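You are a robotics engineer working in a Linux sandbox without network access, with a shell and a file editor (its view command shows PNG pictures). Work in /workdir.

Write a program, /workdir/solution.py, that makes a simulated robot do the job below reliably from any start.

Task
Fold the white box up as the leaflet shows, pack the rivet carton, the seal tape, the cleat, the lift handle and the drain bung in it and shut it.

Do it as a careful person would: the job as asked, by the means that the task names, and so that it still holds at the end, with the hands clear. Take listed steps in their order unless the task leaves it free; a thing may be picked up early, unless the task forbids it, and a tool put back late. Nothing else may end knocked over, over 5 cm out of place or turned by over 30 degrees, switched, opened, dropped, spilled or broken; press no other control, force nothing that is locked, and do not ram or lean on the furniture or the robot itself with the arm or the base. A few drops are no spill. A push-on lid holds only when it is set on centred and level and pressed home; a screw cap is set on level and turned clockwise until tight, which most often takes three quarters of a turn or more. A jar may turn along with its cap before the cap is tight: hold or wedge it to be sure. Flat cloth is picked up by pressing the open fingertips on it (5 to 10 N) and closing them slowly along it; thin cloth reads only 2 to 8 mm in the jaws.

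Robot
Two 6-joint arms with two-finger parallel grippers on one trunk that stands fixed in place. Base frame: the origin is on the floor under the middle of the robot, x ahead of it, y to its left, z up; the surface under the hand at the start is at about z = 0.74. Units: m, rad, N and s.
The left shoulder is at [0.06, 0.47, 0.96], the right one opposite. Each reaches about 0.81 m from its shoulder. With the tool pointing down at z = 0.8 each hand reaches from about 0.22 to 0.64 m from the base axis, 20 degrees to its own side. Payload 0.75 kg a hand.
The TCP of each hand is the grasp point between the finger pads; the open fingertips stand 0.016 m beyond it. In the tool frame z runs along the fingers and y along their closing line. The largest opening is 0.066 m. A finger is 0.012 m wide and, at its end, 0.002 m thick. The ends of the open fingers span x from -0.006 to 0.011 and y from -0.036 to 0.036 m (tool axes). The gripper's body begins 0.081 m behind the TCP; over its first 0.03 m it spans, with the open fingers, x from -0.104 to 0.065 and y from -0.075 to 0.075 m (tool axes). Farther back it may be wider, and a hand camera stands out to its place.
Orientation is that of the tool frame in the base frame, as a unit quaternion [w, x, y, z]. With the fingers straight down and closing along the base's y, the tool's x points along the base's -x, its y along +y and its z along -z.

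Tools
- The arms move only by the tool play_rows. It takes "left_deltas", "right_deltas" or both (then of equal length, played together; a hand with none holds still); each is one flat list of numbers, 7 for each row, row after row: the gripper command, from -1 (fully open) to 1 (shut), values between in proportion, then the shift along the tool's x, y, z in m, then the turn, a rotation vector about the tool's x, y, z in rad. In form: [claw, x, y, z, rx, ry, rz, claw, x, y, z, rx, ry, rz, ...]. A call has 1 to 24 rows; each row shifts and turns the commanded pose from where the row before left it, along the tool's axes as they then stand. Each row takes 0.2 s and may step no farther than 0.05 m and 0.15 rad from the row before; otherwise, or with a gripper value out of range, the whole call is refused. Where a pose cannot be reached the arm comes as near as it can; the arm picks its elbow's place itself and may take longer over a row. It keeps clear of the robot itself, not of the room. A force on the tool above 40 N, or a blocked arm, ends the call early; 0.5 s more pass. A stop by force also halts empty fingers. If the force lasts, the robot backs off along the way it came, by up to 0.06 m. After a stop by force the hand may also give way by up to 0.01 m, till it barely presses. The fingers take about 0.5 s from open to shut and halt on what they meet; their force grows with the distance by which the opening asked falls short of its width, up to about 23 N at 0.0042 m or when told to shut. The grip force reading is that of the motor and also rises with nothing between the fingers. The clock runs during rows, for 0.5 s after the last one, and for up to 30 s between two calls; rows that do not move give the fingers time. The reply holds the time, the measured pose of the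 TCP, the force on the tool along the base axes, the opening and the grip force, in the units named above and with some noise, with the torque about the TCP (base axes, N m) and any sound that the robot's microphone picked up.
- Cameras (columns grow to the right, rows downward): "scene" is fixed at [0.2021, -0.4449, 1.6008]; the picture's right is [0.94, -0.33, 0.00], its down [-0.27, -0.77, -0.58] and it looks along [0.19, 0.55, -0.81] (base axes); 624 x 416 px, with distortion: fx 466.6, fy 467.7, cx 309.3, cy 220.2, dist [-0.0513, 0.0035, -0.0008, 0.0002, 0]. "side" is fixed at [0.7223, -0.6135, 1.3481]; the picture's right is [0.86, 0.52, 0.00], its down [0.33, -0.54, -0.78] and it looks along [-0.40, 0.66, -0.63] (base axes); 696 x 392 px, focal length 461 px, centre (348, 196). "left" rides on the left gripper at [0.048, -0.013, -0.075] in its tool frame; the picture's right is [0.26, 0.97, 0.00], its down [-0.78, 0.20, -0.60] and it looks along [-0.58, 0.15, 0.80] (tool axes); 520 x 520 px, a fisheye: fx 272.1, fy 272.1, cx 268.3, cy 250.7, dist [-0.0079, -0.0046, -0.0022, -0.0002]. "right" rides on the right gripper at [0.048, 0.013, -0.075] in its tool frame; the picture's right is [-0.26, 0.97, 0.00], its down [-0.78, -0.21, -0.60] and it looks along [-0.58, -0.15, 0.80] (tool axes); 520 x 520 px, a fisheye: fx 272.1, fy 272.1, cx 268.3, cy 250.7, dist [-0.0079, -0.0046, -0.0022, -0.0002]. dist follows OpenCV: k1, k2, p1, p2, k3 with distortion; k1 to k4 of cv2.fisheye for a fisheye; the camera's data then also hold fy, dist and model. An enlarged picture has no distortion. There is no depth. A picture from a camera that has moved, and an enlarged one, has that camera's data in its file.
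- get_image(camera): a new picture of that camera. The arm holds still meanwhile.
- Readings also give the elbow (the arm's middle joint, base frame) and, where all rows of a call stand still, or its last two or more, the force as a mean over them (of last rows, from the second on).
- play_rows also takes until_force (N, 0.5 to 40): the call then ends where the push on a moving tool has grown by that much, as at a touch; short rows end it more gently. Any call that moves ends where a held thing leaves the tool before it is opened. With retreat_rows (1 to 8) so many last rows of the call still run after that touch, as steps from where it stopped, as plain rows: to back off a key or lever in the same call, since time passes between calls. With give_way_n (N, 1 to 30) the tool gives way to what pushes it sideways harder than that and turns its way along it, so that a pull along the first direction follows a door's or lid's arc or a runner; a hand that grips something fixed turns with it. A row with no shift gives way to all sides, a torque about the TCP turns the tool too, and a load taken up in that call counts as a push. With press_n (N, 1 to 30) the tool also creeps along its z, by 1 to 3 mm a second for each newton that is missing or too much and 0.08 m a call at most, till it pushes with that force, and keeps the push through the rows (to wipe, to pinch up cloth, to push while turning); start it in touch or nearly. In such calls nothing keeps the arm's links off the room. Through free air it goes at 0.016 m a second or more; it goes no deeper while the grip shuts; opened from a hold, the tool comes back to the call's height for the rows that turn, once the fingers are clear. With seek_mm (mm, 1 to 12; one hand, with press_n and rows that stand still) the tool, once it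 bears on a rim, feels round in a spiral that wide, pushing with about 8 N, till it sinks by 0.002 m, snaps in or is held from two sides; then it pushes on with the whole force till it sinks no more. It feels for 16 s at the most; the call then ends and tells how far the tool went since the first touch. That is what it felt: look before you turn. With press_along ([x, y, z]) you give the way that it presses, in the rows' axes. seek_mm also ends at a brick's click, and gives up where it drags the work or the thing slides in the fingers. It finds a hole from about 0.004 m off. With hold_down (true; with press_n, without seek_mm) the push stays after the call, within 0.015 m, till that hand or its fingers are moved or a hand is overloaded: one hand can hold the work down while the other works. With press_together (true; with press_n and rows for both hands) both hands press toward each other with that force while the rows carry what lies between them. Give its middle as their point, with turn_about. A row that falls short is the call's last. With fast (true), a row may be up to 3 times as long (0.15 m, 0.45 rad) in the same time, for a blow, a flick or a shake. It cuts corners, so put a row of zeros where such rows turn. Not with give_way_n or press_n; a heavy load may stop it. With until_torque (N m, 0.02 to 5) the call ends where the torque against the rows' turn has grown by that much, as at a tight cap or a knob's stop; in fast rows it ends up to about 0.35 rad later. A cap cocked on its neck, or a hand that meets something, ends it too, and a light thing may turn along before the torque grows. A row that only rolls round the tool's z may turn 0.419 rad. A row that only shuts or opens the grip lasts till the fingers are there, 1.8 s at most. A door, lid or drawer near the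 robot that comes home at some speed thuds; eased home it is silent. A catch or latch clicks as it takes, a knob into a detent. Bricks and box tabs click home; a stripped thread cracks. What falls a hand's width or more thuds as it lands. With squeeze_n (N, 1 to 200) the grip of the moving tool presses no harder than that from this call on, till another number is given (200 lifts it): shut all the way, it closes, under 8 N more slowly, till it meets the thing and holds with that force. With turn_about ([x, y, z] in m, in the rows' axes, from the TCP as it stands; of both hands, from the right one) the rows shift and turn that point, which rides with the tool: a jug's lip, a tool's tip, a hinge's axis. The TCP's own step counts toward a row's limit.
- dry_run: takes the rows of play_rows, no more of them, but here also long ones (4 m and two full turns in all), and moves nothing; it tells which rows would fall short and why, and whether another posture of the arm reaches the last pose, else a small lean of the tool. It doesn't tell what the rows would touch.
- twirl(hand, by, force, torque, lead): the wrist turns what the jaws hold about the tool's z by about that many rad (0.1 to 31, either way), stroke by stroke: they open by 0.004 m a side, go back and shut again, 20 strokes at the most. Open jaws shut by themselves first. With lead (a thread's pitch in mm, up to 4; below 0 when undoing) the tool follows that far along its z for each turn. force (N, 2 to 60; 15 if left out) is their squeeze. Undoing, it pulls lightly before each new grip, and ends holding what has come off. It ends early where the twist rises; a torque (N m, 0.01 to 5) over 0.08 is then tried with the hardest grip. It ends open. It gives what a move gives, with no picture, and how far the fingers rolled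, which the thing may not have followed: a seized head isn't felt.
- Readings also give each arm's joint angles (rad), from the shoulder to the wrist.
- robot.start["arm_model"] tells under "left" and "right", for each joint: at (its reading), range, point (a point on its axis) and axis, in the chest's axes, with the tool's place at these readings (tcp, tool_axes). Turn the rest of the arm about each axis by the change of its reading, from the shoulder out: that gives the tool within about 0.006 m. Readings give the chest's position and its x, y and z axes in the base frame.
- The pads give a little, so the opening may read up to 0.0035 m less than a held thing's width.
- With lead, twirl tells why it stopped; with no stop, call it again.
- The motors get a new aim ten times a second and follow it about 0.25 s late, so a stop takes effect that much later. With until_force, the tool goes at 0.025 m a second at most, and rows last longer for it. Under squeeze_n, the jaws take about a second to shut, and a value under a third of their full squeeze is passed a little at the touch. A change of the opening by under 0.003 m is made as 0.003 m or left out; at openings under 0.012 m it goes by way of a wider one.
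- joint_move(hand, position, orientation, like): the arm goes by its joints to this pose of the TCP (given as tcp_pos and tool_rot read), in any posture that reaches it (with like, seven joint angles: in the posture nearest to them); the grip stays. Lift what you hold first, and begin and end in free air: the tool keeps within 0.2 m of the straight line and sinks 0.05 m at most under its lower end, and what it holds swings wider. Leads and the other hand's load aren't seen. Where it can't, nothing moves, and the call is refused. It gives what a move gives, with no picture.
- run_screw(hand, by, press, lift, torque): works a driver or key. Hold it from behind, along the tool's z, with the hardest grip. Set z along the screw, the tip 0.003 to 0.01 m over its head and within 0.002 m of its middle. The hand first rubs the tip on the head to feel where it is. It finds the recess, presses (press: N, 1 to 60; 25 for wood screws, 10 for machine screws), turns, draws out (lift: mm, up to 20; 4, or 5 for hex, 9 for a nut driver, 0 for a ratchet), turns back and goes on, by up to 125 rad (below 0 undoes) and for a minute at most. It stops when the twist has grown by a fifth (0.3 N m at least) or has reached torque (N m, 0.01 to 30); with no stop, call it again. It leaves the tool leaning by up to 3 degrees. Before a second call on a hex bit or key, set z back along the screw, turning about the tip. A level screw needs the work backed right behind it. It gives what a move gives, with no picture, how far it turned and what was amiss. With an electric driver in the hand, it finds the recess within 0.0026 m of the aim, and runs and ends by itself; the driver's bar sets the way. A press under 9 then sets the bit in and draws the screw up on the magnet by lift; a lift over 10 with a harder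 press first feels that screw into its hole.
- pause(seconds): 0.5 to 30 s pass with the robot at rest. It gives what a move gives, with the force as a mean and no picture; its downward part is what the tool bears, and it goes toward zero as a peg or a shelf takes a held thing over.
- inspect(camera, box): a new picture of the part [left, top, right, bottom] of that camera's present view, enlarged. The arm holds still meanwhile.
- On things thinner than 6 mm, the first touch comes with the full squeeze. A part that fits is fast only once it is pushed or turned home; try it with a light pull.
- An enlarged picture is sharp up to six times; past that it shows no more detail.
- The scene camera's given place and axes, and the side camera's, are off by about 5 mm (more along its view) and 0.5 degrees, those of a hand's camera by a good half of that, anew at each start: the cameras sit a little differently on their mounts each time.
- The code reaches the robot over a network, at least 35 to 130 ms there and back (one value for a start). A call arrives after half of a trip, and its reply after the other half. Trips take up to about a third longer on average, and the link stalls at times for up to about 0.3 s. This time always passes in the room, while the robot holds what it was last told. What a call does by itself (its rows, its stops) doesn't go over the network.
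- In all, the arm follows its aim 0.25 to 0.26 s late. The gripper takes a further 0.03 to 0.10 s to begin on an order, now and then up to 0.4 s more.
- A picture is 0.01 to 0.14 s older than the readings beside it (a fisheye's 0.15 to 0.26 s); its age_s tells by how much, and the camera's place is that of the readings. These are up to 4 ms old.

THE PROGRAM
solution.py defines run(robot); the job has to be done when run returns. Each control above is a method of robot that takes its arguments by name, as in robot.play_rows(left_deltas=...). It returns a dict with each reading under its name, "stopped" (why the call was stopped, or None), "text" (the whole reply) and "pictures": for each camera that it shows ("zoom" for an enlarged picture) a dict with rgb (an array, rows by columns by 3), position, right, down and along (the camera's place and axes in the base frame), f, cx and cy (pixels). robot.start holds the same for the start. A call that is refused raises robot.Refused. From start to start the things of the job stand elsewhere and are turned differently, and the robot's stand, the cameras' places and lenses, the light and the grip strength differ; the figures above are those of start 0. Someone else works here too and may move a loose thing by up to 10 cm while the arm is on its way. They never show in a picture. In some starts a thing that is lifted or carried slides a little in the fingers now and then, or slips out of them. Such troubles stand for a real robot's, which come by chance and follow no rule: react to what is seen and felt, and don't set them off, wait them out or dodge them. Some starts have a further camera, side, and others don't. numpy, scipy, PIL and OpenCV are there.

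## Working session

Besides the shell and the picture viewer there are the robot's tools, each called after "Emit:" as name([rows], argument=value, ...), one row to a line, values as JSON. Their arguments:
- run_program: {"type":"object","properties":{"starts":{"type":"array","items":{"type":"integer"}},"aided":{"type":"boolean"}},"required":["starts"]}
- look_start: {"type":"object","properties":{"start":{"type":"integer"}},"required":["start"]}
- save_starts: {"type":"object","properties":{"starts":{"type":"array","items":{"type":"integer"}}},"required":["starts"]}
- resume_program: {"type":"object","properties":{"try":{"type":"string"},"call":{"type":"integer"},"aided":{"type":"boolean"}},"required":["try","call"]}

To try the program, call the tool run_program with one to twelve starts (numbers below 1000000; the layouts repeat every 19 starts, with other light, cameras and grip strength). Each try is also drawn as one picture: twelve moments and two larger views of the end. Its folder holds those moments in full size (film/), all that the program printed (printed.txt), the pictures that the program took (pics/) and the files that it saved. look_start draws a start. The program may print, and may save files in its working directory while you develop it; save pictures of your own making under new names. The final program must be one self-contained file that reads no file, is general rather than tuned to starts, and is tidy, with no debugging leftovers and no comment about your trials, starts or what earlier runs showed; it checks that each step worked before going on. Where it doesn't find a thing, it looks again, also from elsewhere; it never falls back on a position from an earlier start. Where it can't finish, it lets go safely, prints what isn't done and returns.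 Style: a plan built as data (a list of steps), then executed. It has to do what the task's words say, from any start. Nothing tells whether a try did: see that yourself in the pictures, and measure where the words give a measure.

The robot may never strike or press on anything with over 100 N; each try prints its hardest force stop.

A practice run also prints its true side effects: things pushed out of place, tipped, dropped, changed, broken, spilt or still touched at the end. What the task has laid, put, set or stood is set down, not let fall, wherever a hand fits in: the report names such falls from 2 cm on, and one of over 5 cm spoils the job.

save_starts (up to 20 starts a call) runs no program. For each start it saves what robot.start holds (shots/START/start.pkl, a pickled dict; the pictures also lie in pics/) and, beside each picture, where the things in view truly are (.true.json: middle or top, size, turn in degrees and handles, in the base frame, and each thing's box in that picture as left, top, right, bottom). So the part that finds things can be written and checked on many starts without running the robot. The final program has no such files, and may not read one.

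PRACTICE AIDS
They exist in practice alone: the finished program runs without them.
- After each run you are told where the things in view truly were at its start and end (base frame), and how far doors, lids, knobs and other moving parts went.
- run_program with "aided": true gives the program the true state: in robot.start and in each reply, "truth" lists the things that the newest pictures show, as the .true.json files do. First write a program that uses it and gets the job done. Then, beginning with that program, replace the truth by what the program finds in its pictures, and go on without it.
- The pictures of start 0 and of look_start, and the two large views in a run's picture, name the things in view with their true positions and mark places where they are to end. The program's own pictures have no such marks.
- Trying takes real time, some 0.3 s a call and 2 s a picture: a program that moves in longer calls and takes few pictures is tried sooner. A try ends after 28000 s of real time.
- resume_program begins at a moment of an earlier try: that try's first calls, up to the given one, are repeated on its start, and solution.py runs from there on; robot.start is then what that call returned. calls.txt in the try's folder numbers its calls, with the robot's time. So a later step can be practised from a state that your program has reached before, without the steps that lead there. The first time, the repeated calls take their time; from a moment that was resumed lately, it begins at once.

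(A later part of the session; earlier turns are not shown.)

View /workdir/pics/a.png

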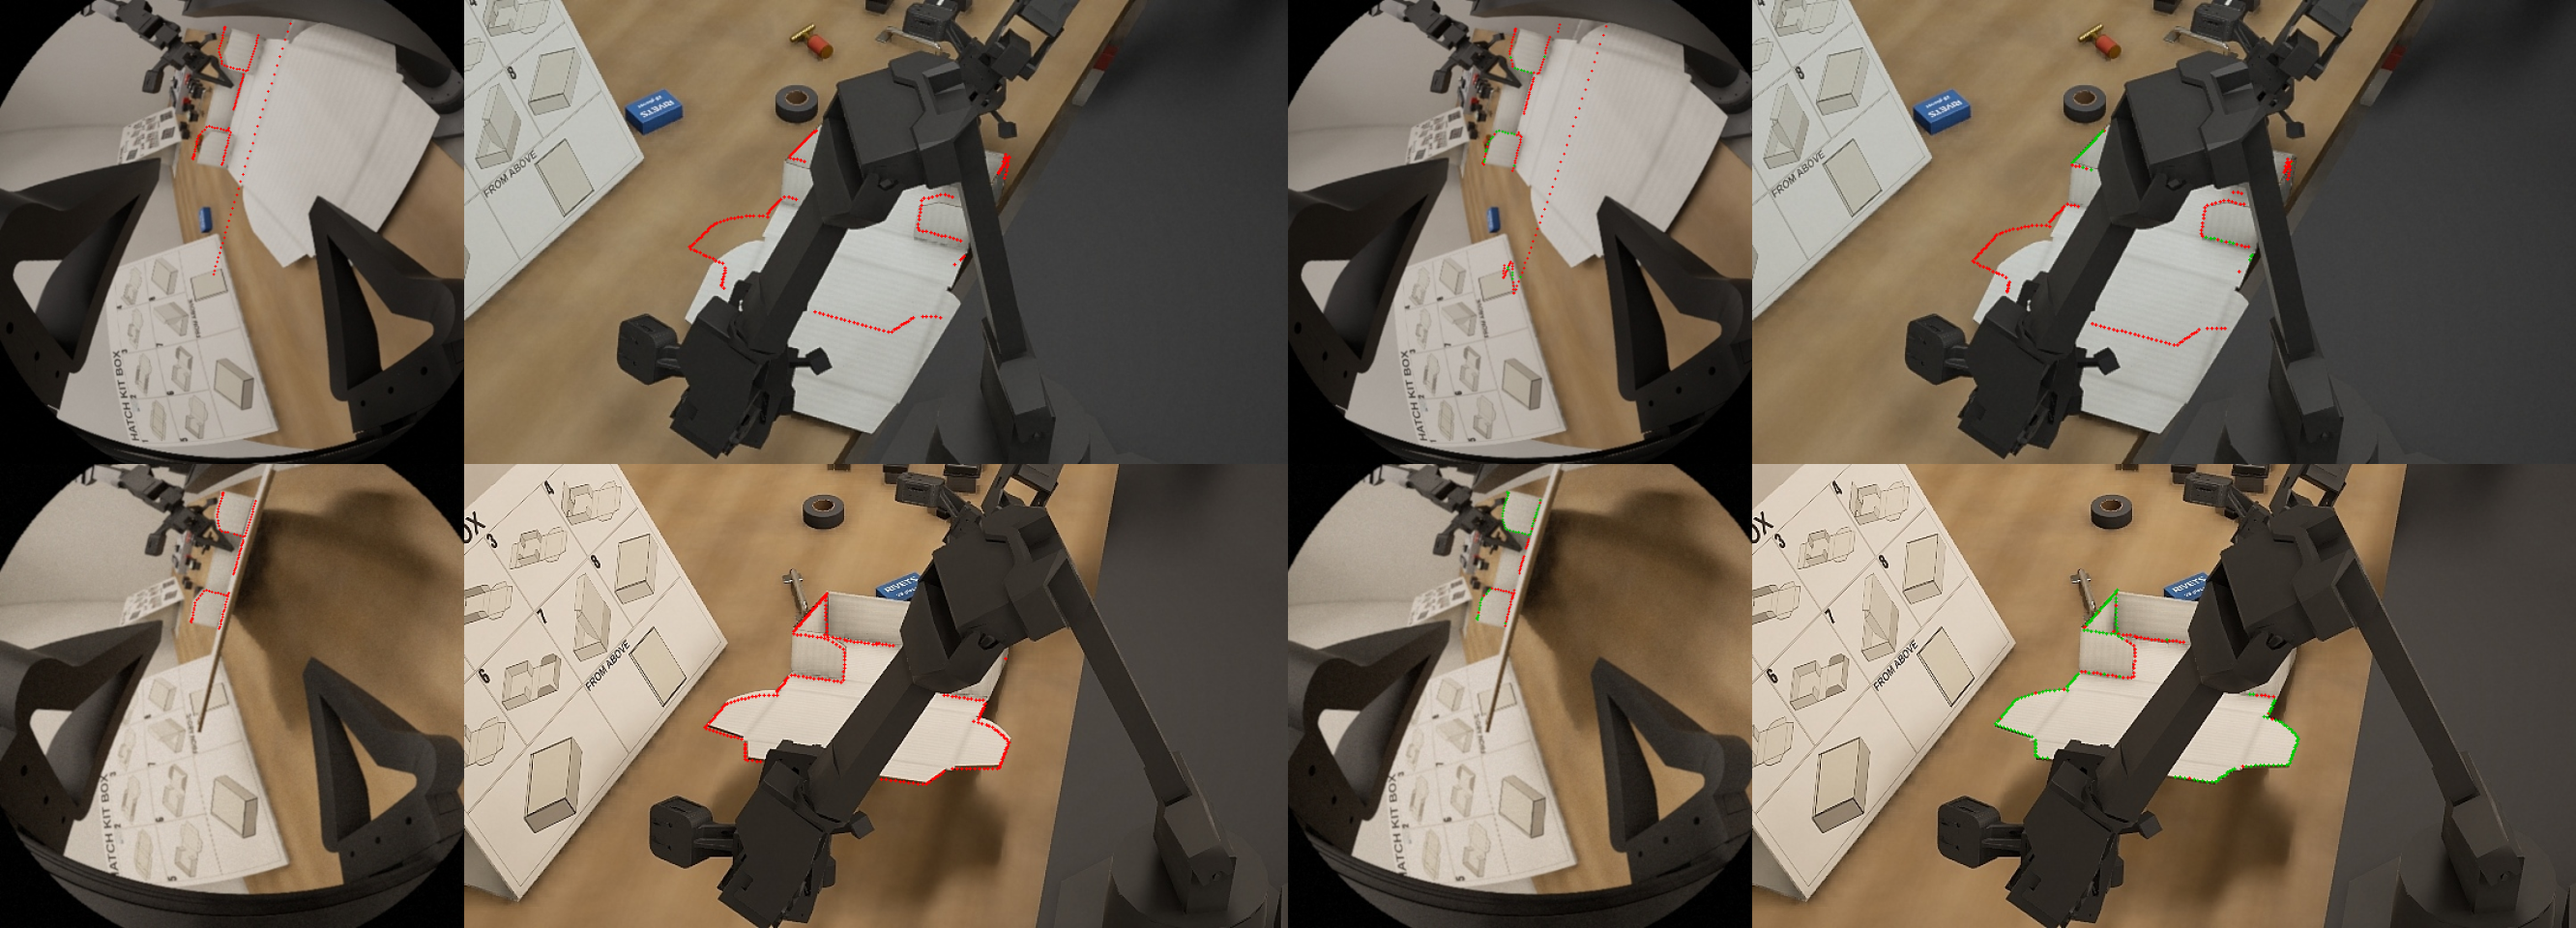

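```bash
cd /workdir; cat dev/body.py; cat dev/packing.py
```

```text
# ---------------------------------------------------------------- room for the arms
DECK_FRONT, DECK_BOTTOM, DECK_TOP = 0.18, 0.77, 0.833


def along_edges(corners, pairs, step):
    return np.vstack([np.linspace(corners[i], corners[k], 2 + int(np.linalg.norm(corners[i] - corners[k]) / step))
                      for i, k in pairs])


def frustum(a, b):
    """Points on the edges between two level rectangles, each x, x, y, y, z in mm."""
    corners = np.array([(r[i], r[k], r[4]) for r in (a, b) for i, k in ((0, 2), (1, 2), (1, 3), (0, 3))]) / 1000
    pairs = [(k + n, (k + 1) % 4 + n) for k in range(4) for n in (0, 4)] + [(k, k + 4) for k in range(4)]
    return np.unique(along_edges(corners, pairs, 0.022), axis=0)


FINGER = np.vstack([frustum((-3, 9, 0, 2.5, 16), (-24, 22, 2, 26, -45)),
                    frustum((-26, 26, 0, 27, -55), (-26, 26, 0, 27, -76))])
HOUSING = np.vstack([frustum((-22, 22, -75, 75, -81), (-22, 22, -75, 75, -101)),
                     frustum((-104, -45, -22, 22, -96), (-122, -45, -22, 22, -150)),
                     frustum((42, 66, -23, -3, -72), (42, 66, -23, -3, -93))])


def body(hand, q, gap):
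    """Balls (x, y, z, radius) that outline an arm and its hand, the fingers first."""
    t, joints, _ = chain(hand, q)
    finger = FINGER + [0, gap / 2, 0]
    points = np.vstack([finger, finger * [1, -1, 1], HOUSING * [1, SIDE[hand], 1]]) @ t[:3, :3].T + t[:3, 3]
    links = along_edges([joints[0], joints[2], joints[3], t[:3, 3] - 0.125 * t[:3, 2]], [(0, 1), (1, 2), (2, 3)], 0.035)
    return np.vstack([np.c_[points, np.zeros(len(points))], np.c_[links, np.full(len(links), 0.036)]])


def apart(a, b):
    return (cdist(a[:, :3], b[:, :3]) - a[:, 3:] - b[:, 3]).min()


def off_deck(balls):
    d = np.column_stack([balls[:, 0] - DECK_FRONT, np.maximum(DECK_BOTTOM - balls[:, 2], balls[:, 2] - DECK_TOP)])
    return (np.linalg.norm(np.maximum(d, 0), axis=1) + np.minimum(d.max(1), 0) - balls[:, 3]).min()


def joint_room(q):
    """How far (scaled to m) the joints are from their ends, from a stretched elbow and from a straight wrist."""
    return 0.06 * min((q - LIMITS[:, 0]).min() - 0.08, (LIMITS[:, 1] - q).min() - 0.08, q[2] - 0.55, q[4] - 0.2)


def box_balls(box, step=0.03):
    """Points along the panels' rims and over the floor."""
    ts = box.frames()[0]
    flat = [along_edges(np.c_[poly, np.zeros(len(poly))], [(k - 1, k) for k in range(len(poly))], step) for poly in OUTLINES]
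    flat[0] = table_grid((0, 0), 0.1, 0.2 / round(0.2 / step), 0).reshape(-1, 3) * [1, 0.75, 0]
    points = np.vstack([p @ t[:3, :3].T + t[:3, 3] for p, t in zip(flat, ts)])
    return np.c_[points, np.zeros(len(points))]


class Ground:
    """How high things stand on the table, cell by cell."""
    CENTRE, HALF, CELL = np.array([0.45, 0.05]), 0.7, 0.005

    def __init__(self):
        self.fixed = np.zeros(self.grid.shape[:2], np.float32)
        self.height, self.free = self.fixed, self.fixed + 1

    @property
    def grid(self):
        return table_grid(self.CENTRE, self.HALF, self.CELL, TABLE)

    def under(self, thing, margin):
        return (np.abs((self.grid - thing.t[:3, 3]) @ thing.t[:3, :3]) < thing.size / 2 + margin).all(-1)

    def survey(self, overhead, box, things):
        """Note what else stands on the table. What is wide counts as rising away from the robot, like a leaflet's stand."""
        grid = self.grid
        flat = ((grid - box.t[:3, 3]) @ box.t[:3, :2]).reshape(-1, 2)
        blank = np.any([in_polygon(flat, poly) for poly in OUTLINES], 0).reshape(grid.shape[:2])
        free = (overhead.share("wood", grid, 1.0) > 0.45) | ndimage.binary_dilation(blank, iterations=4)
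        x, y = grid[0, :, 0], grid[:, 0, 1]
        off_table = np.cumsum((y > box.t[1, 3]) & (free[:, (x > 0.26) & (x < 0.44)].mean(1) < 0.6)) > 0
        free |= ndimage.binary_dilation(off_table, iterations=3)[:, None] | (x < 0.25)
        for thing in things:
            free |= self.under(thing, 0.01)
        wide = ndimage.binary_opening(~free, np.ones((13, 13)))
        self.fixed = np.where(wide, np.minimum(1.4 * self.CELL * np.cumsum(wide, 1), 0.27),
                              0.038 * ndimage.binary_opening(~free & ~wide, np.ones((3, 3)))).astype(np.float32)
        self.mark(things)

    def mark(self, things):
        height = np.max([self.fixed] + [np.float32(thing.size[2]) * self.under(thing, 0) for thing in things], 0)
        outside, nearest = ndimage.distance_transform_edt(height == 0, return_indices=True)
        self.free = np.float32(self.CELL * np.where(height == 0, outside - 0.5, 0.5 - ndimage.distance_transform_edt(height)))
        self.height = height[tuple(nearest)]

    def room(self, balls):
        cells = (balls[:, :2] - self.CENTRE + self.HALF) / self.CELL
        beside, above = sample(self.free, cells, 1.0), balls[:, 2] - TABLE - sample(self.height, cells)
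        return (np.maximum(beside, 0.6 * above) - balls[:, 3]).min()


TOUCHING = {"arm": -0.014, "deck": -0.010, "table": -0.002}


def rooms(ground, arms):
    """The spare room (m) of each kind for arms given as joints and opening."""
    balls = {h: body(h, *arms[h]) for h in arms}
    out = {"the other arm": apart(*balls.values()) - 0.016} if len(arms) > 1 else {}
    for h, b in balls.items():
        out.update({h + " joints": joint_room(arms[h][0]), h + " deck": off_deck(b) - 0.012,
                    h + " table": b[2 * len(FINGER):, 2].min() - TABLE + 0.0, h + " things": ground.room(b) - 0.003})
    return out


def tray_room(box, tool, gap, balls):
    """The spare room between an arm (its tool's pose and its balls) and the tray into which it reaches."""
    t, rest = inv(box.t) @ tool, balls[2 * len(FINGER):]
    tips, roots = (np.array([(x, s * (gap * 500 + y), z) for x in xs for s in (-1, 1)]) / 1000 @ t[:3, :3].T + t[:3, 3]
                   for xs, y, z in (((-3, 9), 2.5, 16), ((-24, 22), 26, -45)))
    p = np.vstack([tips, tips + (roots - tips) * (0.052 - tips[:, 2:]) / (roots - tips)[:, 2:]])
    return min(0.1 - np.abs(p[:, 0]).max(), 0.07 - np.abs(p[:, 1] - 0.002).max(),
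               off_block(rest, box.t, [0, 0, 0], [0.107, 0.082, 0.056]),
               off_block(rest, box.frames()[0][INDEX["lid"]], [0, 0.195, 0], [0.1, 0.1, 0.045]))


def off_block(balls, t, middle, half):
    beyond = np.abs((balls[:, :3] - t[:3, 3]) @ t[:3, :3] - middle) - half
    return (np.linalg.norm(np.maximum(beyond, 0), axis=1) + np.minimum(beyond.max(1), 0) - balls[:, 3]).min()


# ---------------------------------------------------------------- planning how a thing gets into the box
class Packer:
    """Finds a hand, a grip and a place to set a thing down: in the box, or first at a handier spot on the table."""

    def __init__(self, rig, box, thing):
        self.rig, self.box, self.thing, self.balls = rig, box, thing, box_balls(box, 0.015)
        self.ways = [(hand, grip) for grip in thing.grips() for hand in HANDS[::-1]]
        self.into_box = {}
        for hand, grip in self.ways:
            room, slot = max(((self.room(hand, grip, t), t) for t in slots(box, thing, grip[0])), key=first)
            if room > 0 and (grip[2] == 0 and thing.width(grip[0]) == thing.grip[2]):
                self.into_box[hand, grip] = slot

    def room(self, hand, grip, t):
        """The spare room of a hand at the thing, if that lay at t, and on its way up from there."""
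        rig, goal = self.rig, grasp(self.thing, t, *grip)
        room = min(joint_room(rig.joints_for(hand, g)) for g in (goal, goal.but(UP * CARRY)))
        if room < -0.004:
            return room - 1
        q = rig.joints_for(hand, goal)
        if in_tray(self.box, t):
            gap = goal.gap - 0.01
            return min(rig.room(**{hand: goal}), tray_room(self.box, rig.cal.tool(hand, q), gap, body(hand, q, gap)))
        return min(room, rig.room(**{hand: goal}), apart(body(hand, q, goal.gap), self.balls) - 0.012)

    def takes(self, ways, t):
        """These ways to take the thing at t with their room, the best first."""
        return sorted(((min(self.room(*way, t), 0.003), way) for way in ways), key=first, reverse=True)

    def spots(self):
        """Free places on the table, the nearest first."""
        spots = table_grid((0.45, -0.05), 0.2, 0.025, TABLE).reshape(-1, 3)
        for p in sorted(spots, key=lambda p: np.linalg.norm(p - self.thing.t[:3, 3])):
            ball = np.array([[*p, self.thing.size[0] / 2 + 0.012]])
            if p[0] > 0.29 and min(self.rig.ground.room(ball), apart(ball, self.balls)) > 0 and not in_tray(self.box, pose(p, DOWN)):
                yield from (pose(p, rz(yaw)) for yaw in np.radians(np.arange(0, 360, 30)))

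    def plan(self):
        direct = self.takes(self.into_box, self.thing.t)[:1]
        takes = self.takes(self.ways, self.thing.t)
        if not direct or direct[0][0] < min(takes[0][0] - 0.004, 0):
            takes = [way for room, way in takes[:6] if room > max(takes[0][0] - 0.002, -0.02)]
            for t in self.spots() if takes else ():
                way = next((way for way in takes if self.room(*way, t) > 0), None)
                if way and any(self.room(*onward, t) > 0.005 for onward in self.into_box):
                    return *way, t
        require(direct and direct[0][0] > -0.02, f"no hand can get at the {self.thing.name}")
        return *direct[0][1], self.into_box[direct[0][1]]
```

```bash
cd /workdir; W=200 bash dev/p.sh 068_start2 257 | head -16; for s in 1 5 7 14; do bash dev/p.sh 068_start$s | grep -A4 " rolled" | cut -c1-110 | paste -sd' ' | sed -E 's/pic [0-9]+ //g'; done; sed -n '/def raise_front/,/def roll_front/p' dev/job.py
```

```text
seen 257 657/854 front~47 off[2 -4]0 front=47 inner=1 top=1
== 257 raise the front wall
place -84 > 0 [335. 140. 11.] ['1 right things@0', '1 right joints@1']
?? call 263 (-4, 'left deck', 0) roll_front>make_room>drag>let_go
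seen 266 731/983 off[1 -4]-0
place 1 > 3 [335. 141. 11.] ['3 right things@0', '1 right joints@1']
?? call 271 (-1, 'right things', 14) roll_front>go
seen 274 422/722 off[0 -3]0 front=13(53)
276 rolled | r [-6.8 -64.1 16.6] e[-6.8 5.8 4.5] F[-13.8 -14.6 15.8] g37.2
pic 277 off[7 3]3 front=64
!! call 284 LEFT r1
284 tilted | r [-3.1 -72.4 23.6] e[-0.1 1.2 10.7] F[-1.9 -1.4 4.5] g35.9
pic 285 off[-19 36]-5 front=42 inner=13 top=26
286 shut | r [-0.8 -66.2 39.7] e[2.2 7.4 26.8] F[9. 9.5 15.1] g7.9
pic 287 off[-31 26]1 front=66 inner=1
seen 296 88/564 front~97 off[-31 12]-10 front=40(97) inner=3(97) top=24(79)
224 rolled | r [-1.1 -69.8 9.4] e[-1.1 0.1 -2.8] F[-2.9 -2.5 4.6] g36.9 off[-5 -1]0 ffe=90 front=89 inner=58 near=90 nfe=90 top=98 231 tilted | r [-3.1 -73. 14. ] e[-0.1 0.6 1.1] F[0.7 9.5 0.1] g36.9 off[-7 -12]-3 tilt 2 far=90 inner=51 233 shut | r [4.2 -75.6 18.6] e[7.2 -2. 5.7] F[0.7 3.8 2. ] g9.6
258 rolled | r [-6.3 -67.9 6.7] e[-6.3 2. -5.5] F[-2.6 -3.5 7. ] g37.1 off[2 -2]-0 ffe=90 front=89 inner=56 near=90 nfe=90 top=98 266 tilted | r [-4.3 -72.1 13.8] e[-1.3 1.5 0.9] F[2. 7.5 2.6] g38.2 off[1 -11]-0 tilt 1 far=90 inner=49 268 shut | r [2.3 -79.9 14. ] e[5.3 -6.3 1.1] F[1.6 3.2 2.8] g11.7
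236 rolled | r [-1.2 -71. 7.6] e[-1.2 -1. -4.6] F[-3.1 -3.7 5.5] g37.2 off[1 -4]-0 ffe=90 front=89 inner=59 near=90 nfe=90 top=98 242 tilted | r [-3.7 -72. 12.4] e[-0.7 1.6 -0.5] F[2.1 8.5 1.5] g37.6 off[-2 -12]-2 tilt 1 inner=51 244 shut | r [0.3 -75.1 15.4] e[3.3 -1.5 2.5] F[0. 1.1 4.1] g10.6
287 rolled | r [-3. -70.2 8. ] e[-3. -0.3 -4.2] F[-0.3 -2.1 5.4] g36.6 off[-7 -3]-1 ffe=90 front=89 inner=58 near=90 nfe=90 top=98 294 tilted | r [-2.6 -74.1 13.8] e[0.4 -0.5 0.9] F[-3. -8.4 2.7] g36.3 off[-8 -11]-1 tilt 1 far=90 top=93 296 shut | r [-1.7 -69.6 16.4] e[1.3 4. 3.5] F[-0.8 -3.9 5.5] g10.2
    def raise_front(self):
        """Lift the box by a side, get a finger under the front wall, press the floor down and push the wall up."""
        rig = self.rig
        if self.box["front"] < 40:
            self.make_room(lambda box: [{"left": side_grip(box, 1), "right": wall_lift(box, 25, 64, -17)},
                                        {"left": floor_pin(box), "right": [wall_lift(box, a) for a in (25, 60, 100)]}])
            side = side_grip(self.box, 1)
            self.park("right")
            self.go("left", backed(side, 0.05, 0.034))
            self.take("left", side, 0.034)
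            self.go("right", wall_lift(self.box, 25, 64, -17))
            rig.move(left=side.but(UP * 0.06))
            rig.move(right=[wall_lift(self.box, 25, 30, -17), wall_lift(self.box, 25)])
            rig.move(left=side.but(UP * 0.02))
            self.let_go("left", 0.03, 0.05)
            self.press(left=floor_pin(self.box))
            self.box = self.box.copy({"front": 16, "top": 8, "inner": 6})
            self.watch("left", shift=0.03, loose={"front": (0, 40)})
            require(self.box["front"] > 8, "the finger is not under the front wall")
            rig.move(speed=0.06, rest=18, right=[wall_lift(self.box, a) for a in range(30, 101, 10)])
            rig.move(right=[wall_lift(self.box, a) for a in range(90, 20, -15)] + [wall_lift(self.box, 25, 50, 15)])
            self.box = self.box.copy({"front": 52, "top": 0, "inner": 0})
            self.lift("left", by=0.08)
            self.watch("left", loose={"front": (0, 90)})
        require(self.box["front"] > 38, "the front wall does not stay up")

    def roll_front(self):
```

```bash
cd /workdir; ls runs/068_start2 | grep -E "p2[67]"| paste -sd' '; ls runs/068_start5 | grep -E "p25"| paste -sd' '; python3 dev/mont.py 4 400 runs/068_start2/p27[234]_* runs/068_start2/p277* runs/068_start5/p25[456]_* runs/068_start5/p259*; grep -h "front~" runs/0{55,68}*/out.txt | grep -v "front~[0-9] \|front~[12][0-9] \|front~[89][0-9]" | awk '{print $4,$7,$8}' | paste -sd' '
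```

```text
p264_scene.jpg p265_left.jpg p266_side.jpg p272_scene.jpg p273_left.jpg p274_side.jpg p277_scene.jpg
p250_side.jpg p254_scene.jpg p255_left.jpg p256_side.jpg p259_scene.jpg
front~47 front=47 inner=1 front~50 -1]-0 front=49 front~50 ffe=86(92) front=49 front~50 -3]-1 front=49 front~50 ffe=86(92) front=50 front~50 ffe=86(92) front=50 front~47 -4]0 front=47 front~41 off[ 1 front~55 off[ 1 front~49 -1]-0 front=49 front~49 -3]-0 front=49
```

View /workdir/pics/a.png

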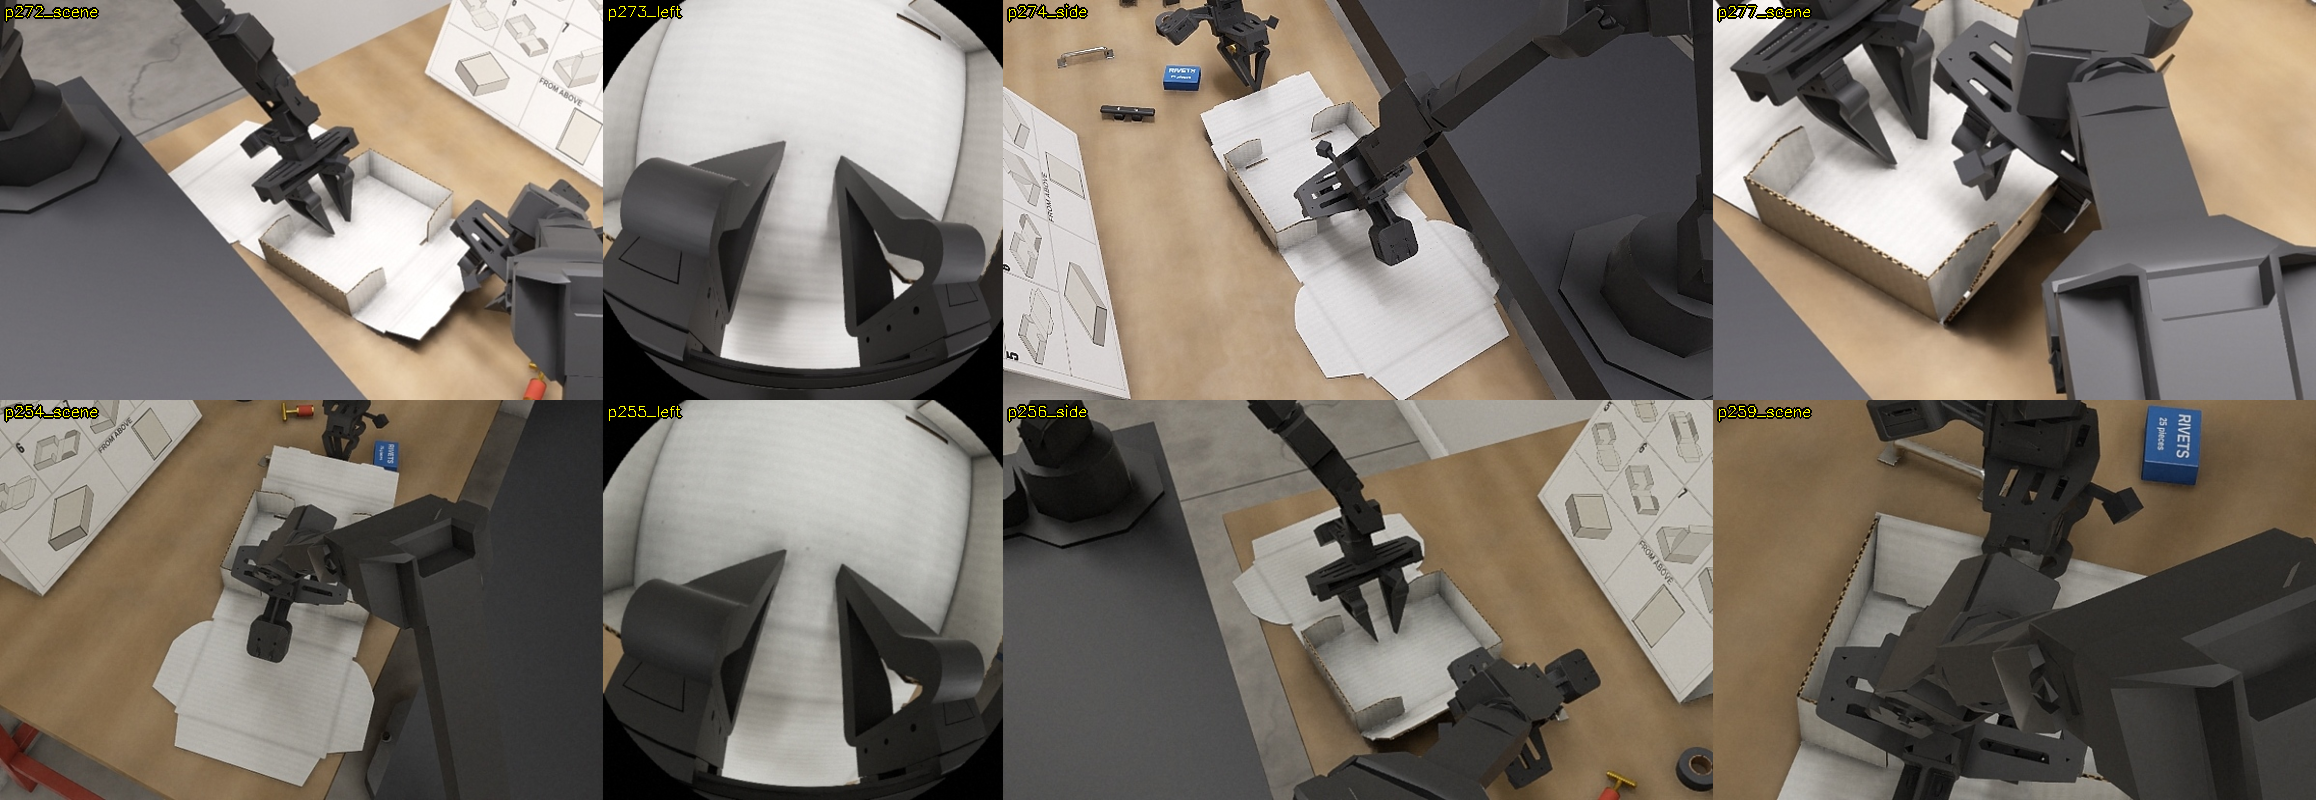

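```bash
cd /workdir; cat dev/q0.py; cat > /tmp/a.py <<'E'
exec(open('/workdir/dev/off.py').read())
for f in (40,47,50,55):
    b=Box(0,0,0).copy({'front':f}); g=roll_path(b)[0]
    print(f,'edge',(np.array([-76.5,1.5])+polar(105,f)*[-1,1]).round(), 'tips',[((g.p+s*g.gap/2*g.r[:,1]-UP*TABLE)[1:]*1000).round() for s in (-1,1)], 'backed', ((backed(g,.01).p-g.p)*1000).round())
print({k:(v[1],) for k,v in PANELS.items() if k in('front','top','inner')}, OUTLINES[INDEX['inner']].min(0))
E
python3 /tmp/a.py; python3 dev/tips.py 068_start2 270 271 275; python3 dev/tips.py 068_start5 253
```

```text
import sys,types,os
src=open('/workdir/solution.py').read()
exec(compile(src,'/workdir/solution.py','exec')); exec(open('/workdir/dev/world.py').read())
import builtins; print=builtins.print
np.set_printoptions(precision=3,suppress=True,linewidth=200)
def world(s):
    spy=types.SimpleNamespace(start=pickle.load(open(f'/workdir/shots/{s}/start.pkl','rb')),Refused=Exception); j=Job(spy)
    j.box,T=true_world(j.rig,s); j.things={t.name:t for t in T}; return j
def worst(j,n=2,**g):
    r=j.rig.rooms(**g); return [f'{k.replace("left","L").replace("right","R")} {v*1000:.0f}' for k,v in sorted(r.items(),key=lambda kv:kv[1])[:n]]
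40 edge [-157.   69.] tips [array([-179.,    3.]), array([-149.,   17.])] backed [-0. -4.  9.]
47 edge [-148.   78.] tips [array([-177.,   14.]), array([-147.,   28.])] backed [-0. -4.  9.]
50 edge [-144.   82.] tips [array([-176.,   18.]), array([-146.,   32.])] backed [-0. -4.  9.]
55 edge [-137.   88.] tips [array([-174.,   25.]), array([-144.,   39.])] backed [-0. -4.  9.]
{'front': ((0, -76.5),), 'top': ((0, -125.6),), 'inner': ((0, -132.5),)} [-0.1  -0.18]
270 [326. 177. 745.] F[-4.  4. 19.] [ 275. -401. 1029.] F[3. 2. 3.]
271 [329. 179. 745.] F[-4.  7. 22.] [379. -41. 766.] F[  0. -14.   7.]
275 [332. 182. 745.] F[-3.  8. 21.] [345.  83. 757.] F[ -6. -12.   5.]
253 [378. 139. 746.] F[-4.  5. 25.] [409. -63. 773.] F[2. 0. 2.]
```

```bash
cd /workdir; W=200 bash dev/p.sh 068_start7 375 | grep -v "^pic" | head -32;  grep "cleat" runs/068_start7/out.txt | head -1; cat dev/things.py | sed -n '1,200p' | grep -v '^$' | sed -n '/^THINGS/,/^class Overhead/p;/^class Thing/,$p' | head -90
```

```text
seen 379 412/599 back~32 flap~63 off[1 -4]-0 tilt 1 flap=64
== 380 fold the flap
place -53 > 2 [330. 60. 7.] ['9 right joints@0', '20 right joints@0', '6 right deck@0', '3 right joints@0', '12 right joints@0']
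seen 389 504/845 off[1 -4]0
== 390 bring the tray near the things
plan right (0, -16, 0) True
thing 392 rivet carton 0.91 off[-4 -3]-1 tilt 0
396 take | r [179.8 -201.7 3.9] e[1. -0.9 -0.7] F[-6.7 -4.1 2. ] g54.2
397 shut | r [180.8 -201.6 3.6] e[1.9 -0.8 -0.9] F[-5.4 -3.4 2. ] g37.6
403 drop | r [31.8 11. 8.2] e[0.8 2.9 0.7] F[-7.2 -8.3 1. ] g37.6
== 404 pack the rivet carton
plan right (0, 0, 0) True
thing 407 seal tape 0.96 off[-4 -3]-45 tilt 0
411 take | r [176.5 -322.1 4. ] e[-0.5 2.6 1. ] F[-1.7 -2.2 2.3] g65.8
412 shut | r [176.7 -320.8 4.1] e[-0.3 3.9 1.1] F[-0.7 -0.5 2.2] g45.2
418 drop | r [-21.9 -22. 6.2] e[1.1 0. 0.2] F[-5. -8.7 5.2] g45.2
== 419 pack the seal tape
plan right (180, -24, 36) False
thing 421 cleat 0.92 off[-3 -2]-1 tilt 0
424 take | r [263.6 -120.3 18.7] e[0. 0.1 4.5] F[-7.9 -6.4 2.5] g28.2
425 shut | r [264.9 -117.4 21.5] e[1.3 3. 7.2] F[-5. -4.4 2.7] g0.0
425 drop | r [264.9 -117.4 21.5] e[1.3 3. 7.2] F[-5. -4.4 2.7] g0.0
thing 428 cleat 0.53 off[-5 -7]-1 tilt 0
plan left (180, -48, -18) False
thing 431 cleat 0.73 off[-9 3]0 tilt 0
TROUBLE 431 pack the cleat - no hand can get at the cleat ['pack']
seen 442 590/1109 off[0 -3]-0
TROUBLE 442 pack the cleat - no hand can get at the cleat ['pack']
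seen 455 599/1110 off[0 -3]-0
TROUBLE 455 pack the cleat - no hand can get at the cleat ['pack']
== 456 end
    thing 40 cleat 0.77 off[-2 -3]0 tilt 0
class Thing:
    """A thing to pack. In mm: its size; its looks (colour, height, x, length, width; no width for a ring of radius x);
    its grip (x, height, width) and its place in the box."""
    def __init__(self, name, size, parts, grip, slot, squeeze):
        self.name, self.parts, self.squeeze, self.t = name, parts, squeeze, None
        self.size, self.grip, self.slot = (np.array(a) / 1000 for a in (size, grip, slot))
    @property
    def round(self):
        return self.size[0] == self.size[1]
    def width(self, turn):
        return self.size[0] if turn % 180 == 90 else self.grip[2]
    def grips(self):
        """The ways (turn, lean along, lean across) to take it, the plainest first."""
        narrow = self.grip[2] < 0.025
        turns = range(0, 360, 15 if self.round else 180 if narrow else 90)
        ways = itertools.product(turns, range(-48, 49, 8), (-36, -18, 0, 18, 36) if narrow else [0])
        return sorted(ways, key=lambda way: abs(way[1]) + 2 * abs(way[2]) + 2000 * self.width(way[0]))
    def align(self, t):
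        """Of the turns in which it looks the same, take the one nearest to t; tells whether it lies about there."""
        turns = np.radians(np.arange(0, 360, 1 if self.round else 360 if self.grip[0] else 180))
        self.t = max((self.t @ pose((0, 0, 0), rz(a)) for a in turns), key=lambda option: option[:3, 0] @ t[:3, 0])
        return np.linalg.norm(difference(self.t, t) * [1, 1, 1, 0, 0, 0.08]) < 0.01
    def masks(self, yaw, cell):
        """Weights on each of its parts, and on a band round them all."""
        x, y, _ = (table_grid((0, 0), round(0.064 / cell) * cell, cell, 0) @ rz(yaw) * 1000).transpose(2, 0, 1)
        outs = [np.maximum(np.abs(x - at) - length / 2, np.abs(y) - width / 2) if width
                else np.abs(np.hypot(x, y) - at) - length / 2 for _, _, at, length, width in self.parts]
        out = np.min(outs, 0)
        return [m / m.sum() for m in [ramp(o, 1, -1) for o in outs] + [ramp(out, 2, 6) * ramp(out, 14, 9)]]
    def seek(self, overhead, centre, half, cell, yaws):
        """How well (0 to 1) the thing is seen at its likeliest place near centre, and that place."""
        k = round(0.064 / cell)
        grid = table_grid(centre, round(half / cell + k) * cell, cell, TABLE)
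        keys = [part[:2] for part in self.parts] + [("wood", 10)]
        layers = {key: overhead.share(key[0], grid + UP * key[1] / 1000) for key in set(keys)}
        best = (-1, None)
        for yaw in yaws:
            *on, beside = (np.maximum(cv2.matchTemplate(layers[key], mask, cv2.TM_CCORR), 0)
                           for key, mask in zip(keys, self.masks(yaw, cell)))
            _, score, _, (i, j) = cv2.minMaxLoc(np.prod(on, 0) ** (1 / len(on)) * beside ** 1.5)
            if score > best[0]:
                best = score, grid[j + k, i + k], yaw
        return best
    def find(self, overhead, centre, half):
        _, p, yaw = self.seek(overhead, centre, half, 0.002, np.radians(np.arange(0, 360, 6)))
        score, p, yaw = self.seek(overhead, p, 0.006, 0.001, yaw + np.radians(np.arange(-8, 9)))
        return score, pose(p, rz(yaw))
THINGS = [
THINGS = [
    ("rivet carton", (56, 38, 20), [("blue", 11, -14, 28, 38), ("blue", 11, 14, 28, 38)], (0, 12, 38), (31, 6), 7),
    ("rivet carton", (56, 38, 20), [("blue", 11, -14, 28, 38), ("blue", 11, 14, 28, 38)], (0, 12, 38), (31, 6), 7),
    ("seal tape", (50, 50, 19), [("dark", 14, 19, 12, 0), ("core", 19, 0, 18, 0)], (0, 12, 50), (-23, -22), 12),
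    ("seal tape", (50, 50, 19), [("dark", 14, 19, 12, 0), ("core", 19, 0, 18, 0)], (0, 12, 50), (-23, -22), 12),
    ("cleat", (86, 18, 19), [("dark", 14, x, 28, 12) for x in (-29, 0, 29)], (0, 15, 12), (-63, 0), 20),
    ("cleat", (86, 18, 19), [("dark", 14, x, 28, 12) for x in (-29, 0, 29)], (0, 15, 12), (-63, 0), 20),
    ("lift handle", (94, 22, 22), [("steel", 18, -18, 36, 7), ("steel", 18, 18, 36, 7),
    ("lift handle", (94, 22, 22), [("steel", 18, -18, 36, 7), ("steel", 18, 18, 36, 7),
                                   ("steel", 2, -40, 13, 21), ("steel", 2, 40, 13, 21)], (0, 18, 8), (66, 0), 20),
                                   ("steel", 2, -40, 13, 21), ("steel", 2, 40, 13, 21)], (0, 18, 8), (66, 0), 20),
    ("drain bung", (54, 38, 20), [("red", 10, -14, 24, 20), ("brass", 9, 23, 7, 36), ("brass", 9, 10, 20, 5)],
    ("drain bung", (54, 38, 20), [("red", 10, -14, 24, 20), ("brass", 9, 23, 7, 36), ("brass", 9, 10, 20, 5)],
     (-10, 10, 20), (-21, 33), 15),
     (-10, 10, 20), (-21, 33), 15),
]
]
```

```bash
cd /workdir; python3 - <<'E'
exec(open('/workdir/dev/ed.py').read())
put('things','''
    def grips(self):
        """The ways (turn, lean, skew) to take it, the plainest first. A long thing swings into line in skew jaws."""
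        long = self.size[0] > 0.06
        turns = range(0, 360, 15 if self.round else 180 if long else 90)
        ways = itertools.product(turns, range(-56, 57, 8), (-50, -25, 0, 25, 50) if long else [0])
        return sorted(ways, key=lambda way: abs(way[1]) + 2 * abs(way[2]) + 2000 * self.width(way[0]))
''')
cut('moves','raised')
put('moves','''
def grasp(thing, t, turn, tilt, skew=0):
    """The open jaws round a thing that lies at t; they are turned on it and lean along their faces."""
    r = rz(np.radians(turn + skew)) @ ry(np.radians(tilt)) @ DOWN
    goal = Goal([thing.grip[0], 0, 0.003], r, min(thing.width(turn) + 0.018 + 0.0007 * abs(skew), OPEN))
    depth = min((thing.grip[1] - resting(goal, 0).p[2]) / -r[2, 2], 0.012)
    return goal.but(p=t[:3, :3] @ ([thing.grip[0], 0, thing.grip[1]] + depth * r[:, 2]) + t[:3, 3], r=t[:3, :3] @ r)

def roll_path(box):
    """From well behind the leaning front wall till the inner wall hangs down inside."""
    start = max(box["top"] + box["inner"], 0)
    upright = wall_roll(box, start).but(push=(0, 0, 0))
    rising = [upright.but(p=swung(box, "front", upright, a).p) for a in np.linspace(min(box["front"], 60) - 112, -12, 5)]
    return [rising[0].but(box.t[:3, :3] @ [0, -0.02, 0.028])] + rising + [wall_roll(box, a) for a in np.linspace(start, 155, 11)]
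''')
ed('packing','''                way = next((way for way in takes if self.room(*way, t) > 0), None)''',
'''                way = next(((hand, grip) for hand, grip in takes if self.room(hand, grip[:2], t) > 0), None)''',
'''        for hand, grip in self.ways:
            room, slot = max(((self.room(hand, grip, t), t) for t in slots(box, thing, grip[0])), key=first)
            if room > 0 and (grip[2] == 0 and thing.width(grip[0]) == thing.grip[2]):
                self.into_box[hand, grip] = slot
''','''        for hand, grip in self.ways:
            if grip[2] == 0 and thing.width(grip[0]) == thing.grip[2]:
                room, slot = max(((self.room(hand, grip, t), t) for t in slots(box, thing, grip[0])), key=first)
                if room > 0:
                    self.into_box[hand, grip] = slot
''')
ed('job','"right": roll_path(box)[::5]}','"right": roll_path(box)[:1] + roll_path(box)[1::5]}',
'self.go("right", backed(roll_path(self.box)[0], 0.01))','self.go("right", roll_path(self.box)[0])',
'grasp(thing, place, *grip).but(gap=0)','grasp(thing, place, *grip[:2]).but(gap=0)',
'raised(take, 0.028)','take.but(UP * 0.028)',
'[raised(here, 0.025), raised(here, 0.025).but(UP * (CARRY - 0.025))] * arrived','[here.but(UP * CARRY)] * arrived',
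'''    def best_place(self, paths, things, wanted=0.006):
        """The place for the box, near where it lies, that leaves the hands most room for their paths."""''',
'''    def best_place(self, paths, things, rising, wanted=0.006):
        """The place for the box, near where it lies, that leaves most room."""''',
'''        shape = box_balls(self.box.put(0, 0, 0), 0.015)
''','''        states = [self.box] + [self.box.copy({rising: angle}) for angle in (20, 40) if rising]
        shape = np.unique(np.vstack([box_balls(box.put(0, 0, 0), 0.015) for box in states]), axis=0)
''',
'''    def make_room(self, paths, things=()):
        """Bring the box to where the hands have room for these paths and for taking these things."""''',
'''    def make_room(self, paths, things=(), rising=None):
        """Bring the box to where there is room for the hands' paths, for taking these things and for a rising panel."""''',
'self.best_place(paths, things).t','self.best_place(paths, things, rising).t',
'''                                    side_hands(box, s)])''','''                                    side_hands(box, s)], rising=name)''',
'self.make_room(lambda box: [side_hands(box, s)])','self.make_room(lambda box: [side_hands(box, s)], rising=name)',
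'self.make_room(paths)','self.make_room(paths, rising="back")')
E
grep -n "raised\|across" dev/{dry,world,devtools}.py | head; W=200 bash dev/p.sh 068_start5 490 | tail -32;  W=200 bash dev/p.sh 068_start1 464 | head -32
```

```text
pic 493 off[-2 -1]-2
494 drop | r [98.8 -153.8 2.8] e[0.5 -0.9 -0.2] F[0. -0.5 1.2] g18.5
plan left (180, 32, 0) True
thing 500 drain bung 0.89 off[0 0]-1 tilt 11
504 take | l [101.1 -153.7 8.5] e[0.2 -0.5 2.6] F[-4.7 5. 3.1] g35.5
505 shut | l [101.1 -154.8 8.4] e[0.2 -1.5 2.5] F[-4.5 4.1 1.9] g18.5
pic 510 off[-2 -1]-2
511 drop | l [-23.1 27.3 11.6] e[-2.1 1.8 2.7] F[-6.2 3.1 5.8] g18.5
== 512 pack the drain bung
place -9 > 6 [375. 67. -11.] ['10 right joints@0', '6 right joints@1']
seen 521 370/595 off[2 -3]-0
seen 530 505/885 back~38 off[1 -2]-0
536 lid 64 | l [3.2 29. 75.7] e[3.2 6.4 -1.4] F[-4.7 4.4 3. ] g49.6 | r [0.7 -68.4 52.3] e[0.7 0.6 -0.7] F[-1.3 -2. 13.8] g0.0
pic 537 off[1 -2]-0 back=90 fbe=90 inner=93 lid=64 top=86
539 tuck | l [6.1 34.2 73.2] e[2.9 5.2 -2.5] F[-2.7 3.2 3.8] g49.6 | r [2.9 -53.2 95.3] e[2.9 1.1 5.6] F[-1.5 -8.7 2.8] g0.0
pic 540 off[2 4]-1 back=85 flap=85 lid=74
541 in | l [7.5 32.3 68.5] e[7.5 15.1 7.7] F[-11.4 16.6 23.6] g50.8 | r [4.5 -55. 86. ] e[4.5 7.8 24. ] F[-4.9 -16. 18.3] g0.0
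pic 542 off[3 6]-1 flap=78 lid=78
543 away | l [3.4 23. 59.7] e[3.4 5.8 -1. ] F[-2.2 3.8 8.8] g49.6
544 down | l [3.8 22.8 56.3] e[3.8 6.3 1.3] F[-6.5 7. 26.5] g50.0
pic 545 off[-1 2]-1 back=91 flap=7 lid=88 nbe=90
== 551 shut the lid
== 554 take the hands away
== 554 end
== 464 pack the drain bung
seen 473 58/1095 back~36 off[-64 19]-10 back=38
seen 481 33/465 back~103 off[-40 0]-2 back=38(103)
seen 489 38/582 back~108 off[-59 15]-1 back=38(108)
TROUBLE 489 shut the lid - the box was not found ['shut_lid', 'find_box']
pic 490 off[-54 9]-5
seen 502 536/1051 back~37 lid~0 flap~65 off[-4 -1]-0 back=38 flap=66 lid=-0
seen 512 581/1058 back~37 off[-5 -1]-0
520 lid 65 | l [1.6 28.8 74.6] e[1.6 6.2 -2.5] F[-2.9 5.4 3.9] g50.2 | r [-1. -71.2 51.6] e[-1. -2.2 -1.4] F[-3.1 -10.2 21.7] g0.0
pic 521 off[-5 -1]-0 back=90 fbe=90 inner=85 lid=65 top=94
523 tuck | l [11.2 48.8 68. ] e[9.6 19.9 -6.6] F[-1. 15.3 6.9] g50.4 | r [10.2 -69.9 74. ] e[10.2 -14.9 -13.2] F[-1.6 -27.5 3.8] g0.0
pic 524 off[7 -9]-0 tilt 9 flap=72 inner=95 nbe=93 top=84
!! call 525 ['stopped in row 6 (left hand): the force on the tool passed its limit at 46 N 
TROUBLE 525 shut the lid - stopped in row 6 (left hand): the force on the tool passed its limit at 46 N 
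pic 526 off[9 -7]-0 flap=78 inner=86 top=93
seen 539 70/523 back~62 lid~61 flap~62 off[103 -174]69 tilt 82 back=64 inner=105(97) top=73(83)
seen 547 28/509 back~122 lid~2 flap~67 off[83 -108]135 tilt 111 flap=65 front=82(90) inner=56(97) lid=48(2) top=67(83)
seen 555 70/699 back~113 lid~36 flap~47 off[-21 -201]9 tilt 98 back=81(113) front=84(90) inner=52(97) lid=18(36) near=80(90) top=33(83)
TROUBLE 555 shut the lid - the box was not found ['find_box']
pic 556 off[105 -300]12 tilt 98
== 556 end
```

```bash
cd /workdir; python3 dev/mont.py 4 400 runs/068_start5/p5{37,40,42,45}_* runs/068_start1/p5{21,24,26}_* runs/068_start1/p490*; W=200 bash dev/p.sh 068_start1 376 | grep -v "^thing\|plan" | head -34 | cut -c1-100
```

```text
?? call 378 (-2, 'left deck', 0) ready_tray>make_room>drag>let_go
seen 381 436/775 off[-4 -7]-0
== 382 bring the tray near the things
388 take | r [75.5 -154.2 4.6] e[0.1 -2.4 -0.6] F[-2.4 -3.8 2. ] g54.1
389 shut | r [75.7 -153. 4.5] e[0.3 -1.2 -0.7] F[-1.3 -2.7 1.6] g37.7
pic 394 off[-4 -7]-0
395 drop | r [35.2 6.7 6.8] e[4.2 -2.3 -1.4] F[-4.2 -9.1 2. ] g37.7
== 396 pack the rivet carton
403 take | r [218.6 -290. 6.4] e[-0.3 1.9 2.6] F[0.2 -0.4 2.1] g66.0
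404 shut | r [217.3 -291.4 2.9] e[-1.6 0.5 -0.9] F[-1.2 -0.9 1.2] g46.5
pic 409 off[-5 -9]-0
410 drop | r [-22.3 -21.4 6.2] e[0.7 -0.5 -0.6] F[-0.7 -2.5 0.6] g46.3
== 411 pack the seal tape
417 take | r [59.4 -332.7 4.8] e[-0.5 1.1 1. ] F[-1.1 -0.8 1.8] g28.1
418 shut | r [58.4 -332.8 3.6] e[-1.4 1. -0.1] F[-1. -1.2 2.4] g17.2
pic 423 off[-4 -8]-0
424 drop | r [-62. 1.5 7.1] e[1. -0. 0.4] F[-1.2 -3.7 1.9] g17.2
== 425 pack the cleat
431 take | r [194.5 -123.8 9.3] e[3. -1.1 1.3] F[-5.7 -7.3 2. ] g23.9
432 shut | r [195.6 -123.1 9.7] e[4. -0.4 1.7] F[-5.9 -7.5 1.8] g6.8
pic 437 off[-4 -8]-0
438 drop | r [190.6 -109.8 9.3] e[-2.7 1.4 1.2] F[-6.4 -6. 1.7] g6.8
445 take | r [192.5 -111.6 7.7] e[-0.2 -0. 0.7] F[-4.9 -7.7 3.2] g24.2
446 shut | r [192.6 -110.1 7.6] e[-0.1 1.5 0.6] F[-4.1 -5.5 1.5] g6.8
pic 451 off[-44 2]-7
452 drop | r [73.4 7.3 20.4] e[7.4 2.4 10.3] F[2. -0.8 3.9] g6.8
== 453 pack the lift handle
458 take | r [-30.2 -204.3 3.6] e[-0.7 -1.7 -1.6] F[-4.4 -5.6 9. ] g35.9
459 shut | r [-28.9 -201.6 3.9] e[0.6 0.9 -1.3] F[-2.4 -3.1 5.5] g18.5
pic 462 off[-56 2]-5
463 drop | r [-19. 31.9 25.9] e[2. 6.8 17.7] F[-3.2 -8.9 12.2] g18.5
== 464 pack the drain bung
seen 473 58/1095 back~36 off[-64 19]-10 back=38
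seen 481 33/465 back~103 off[-40 0]-2 back=38(103)
```

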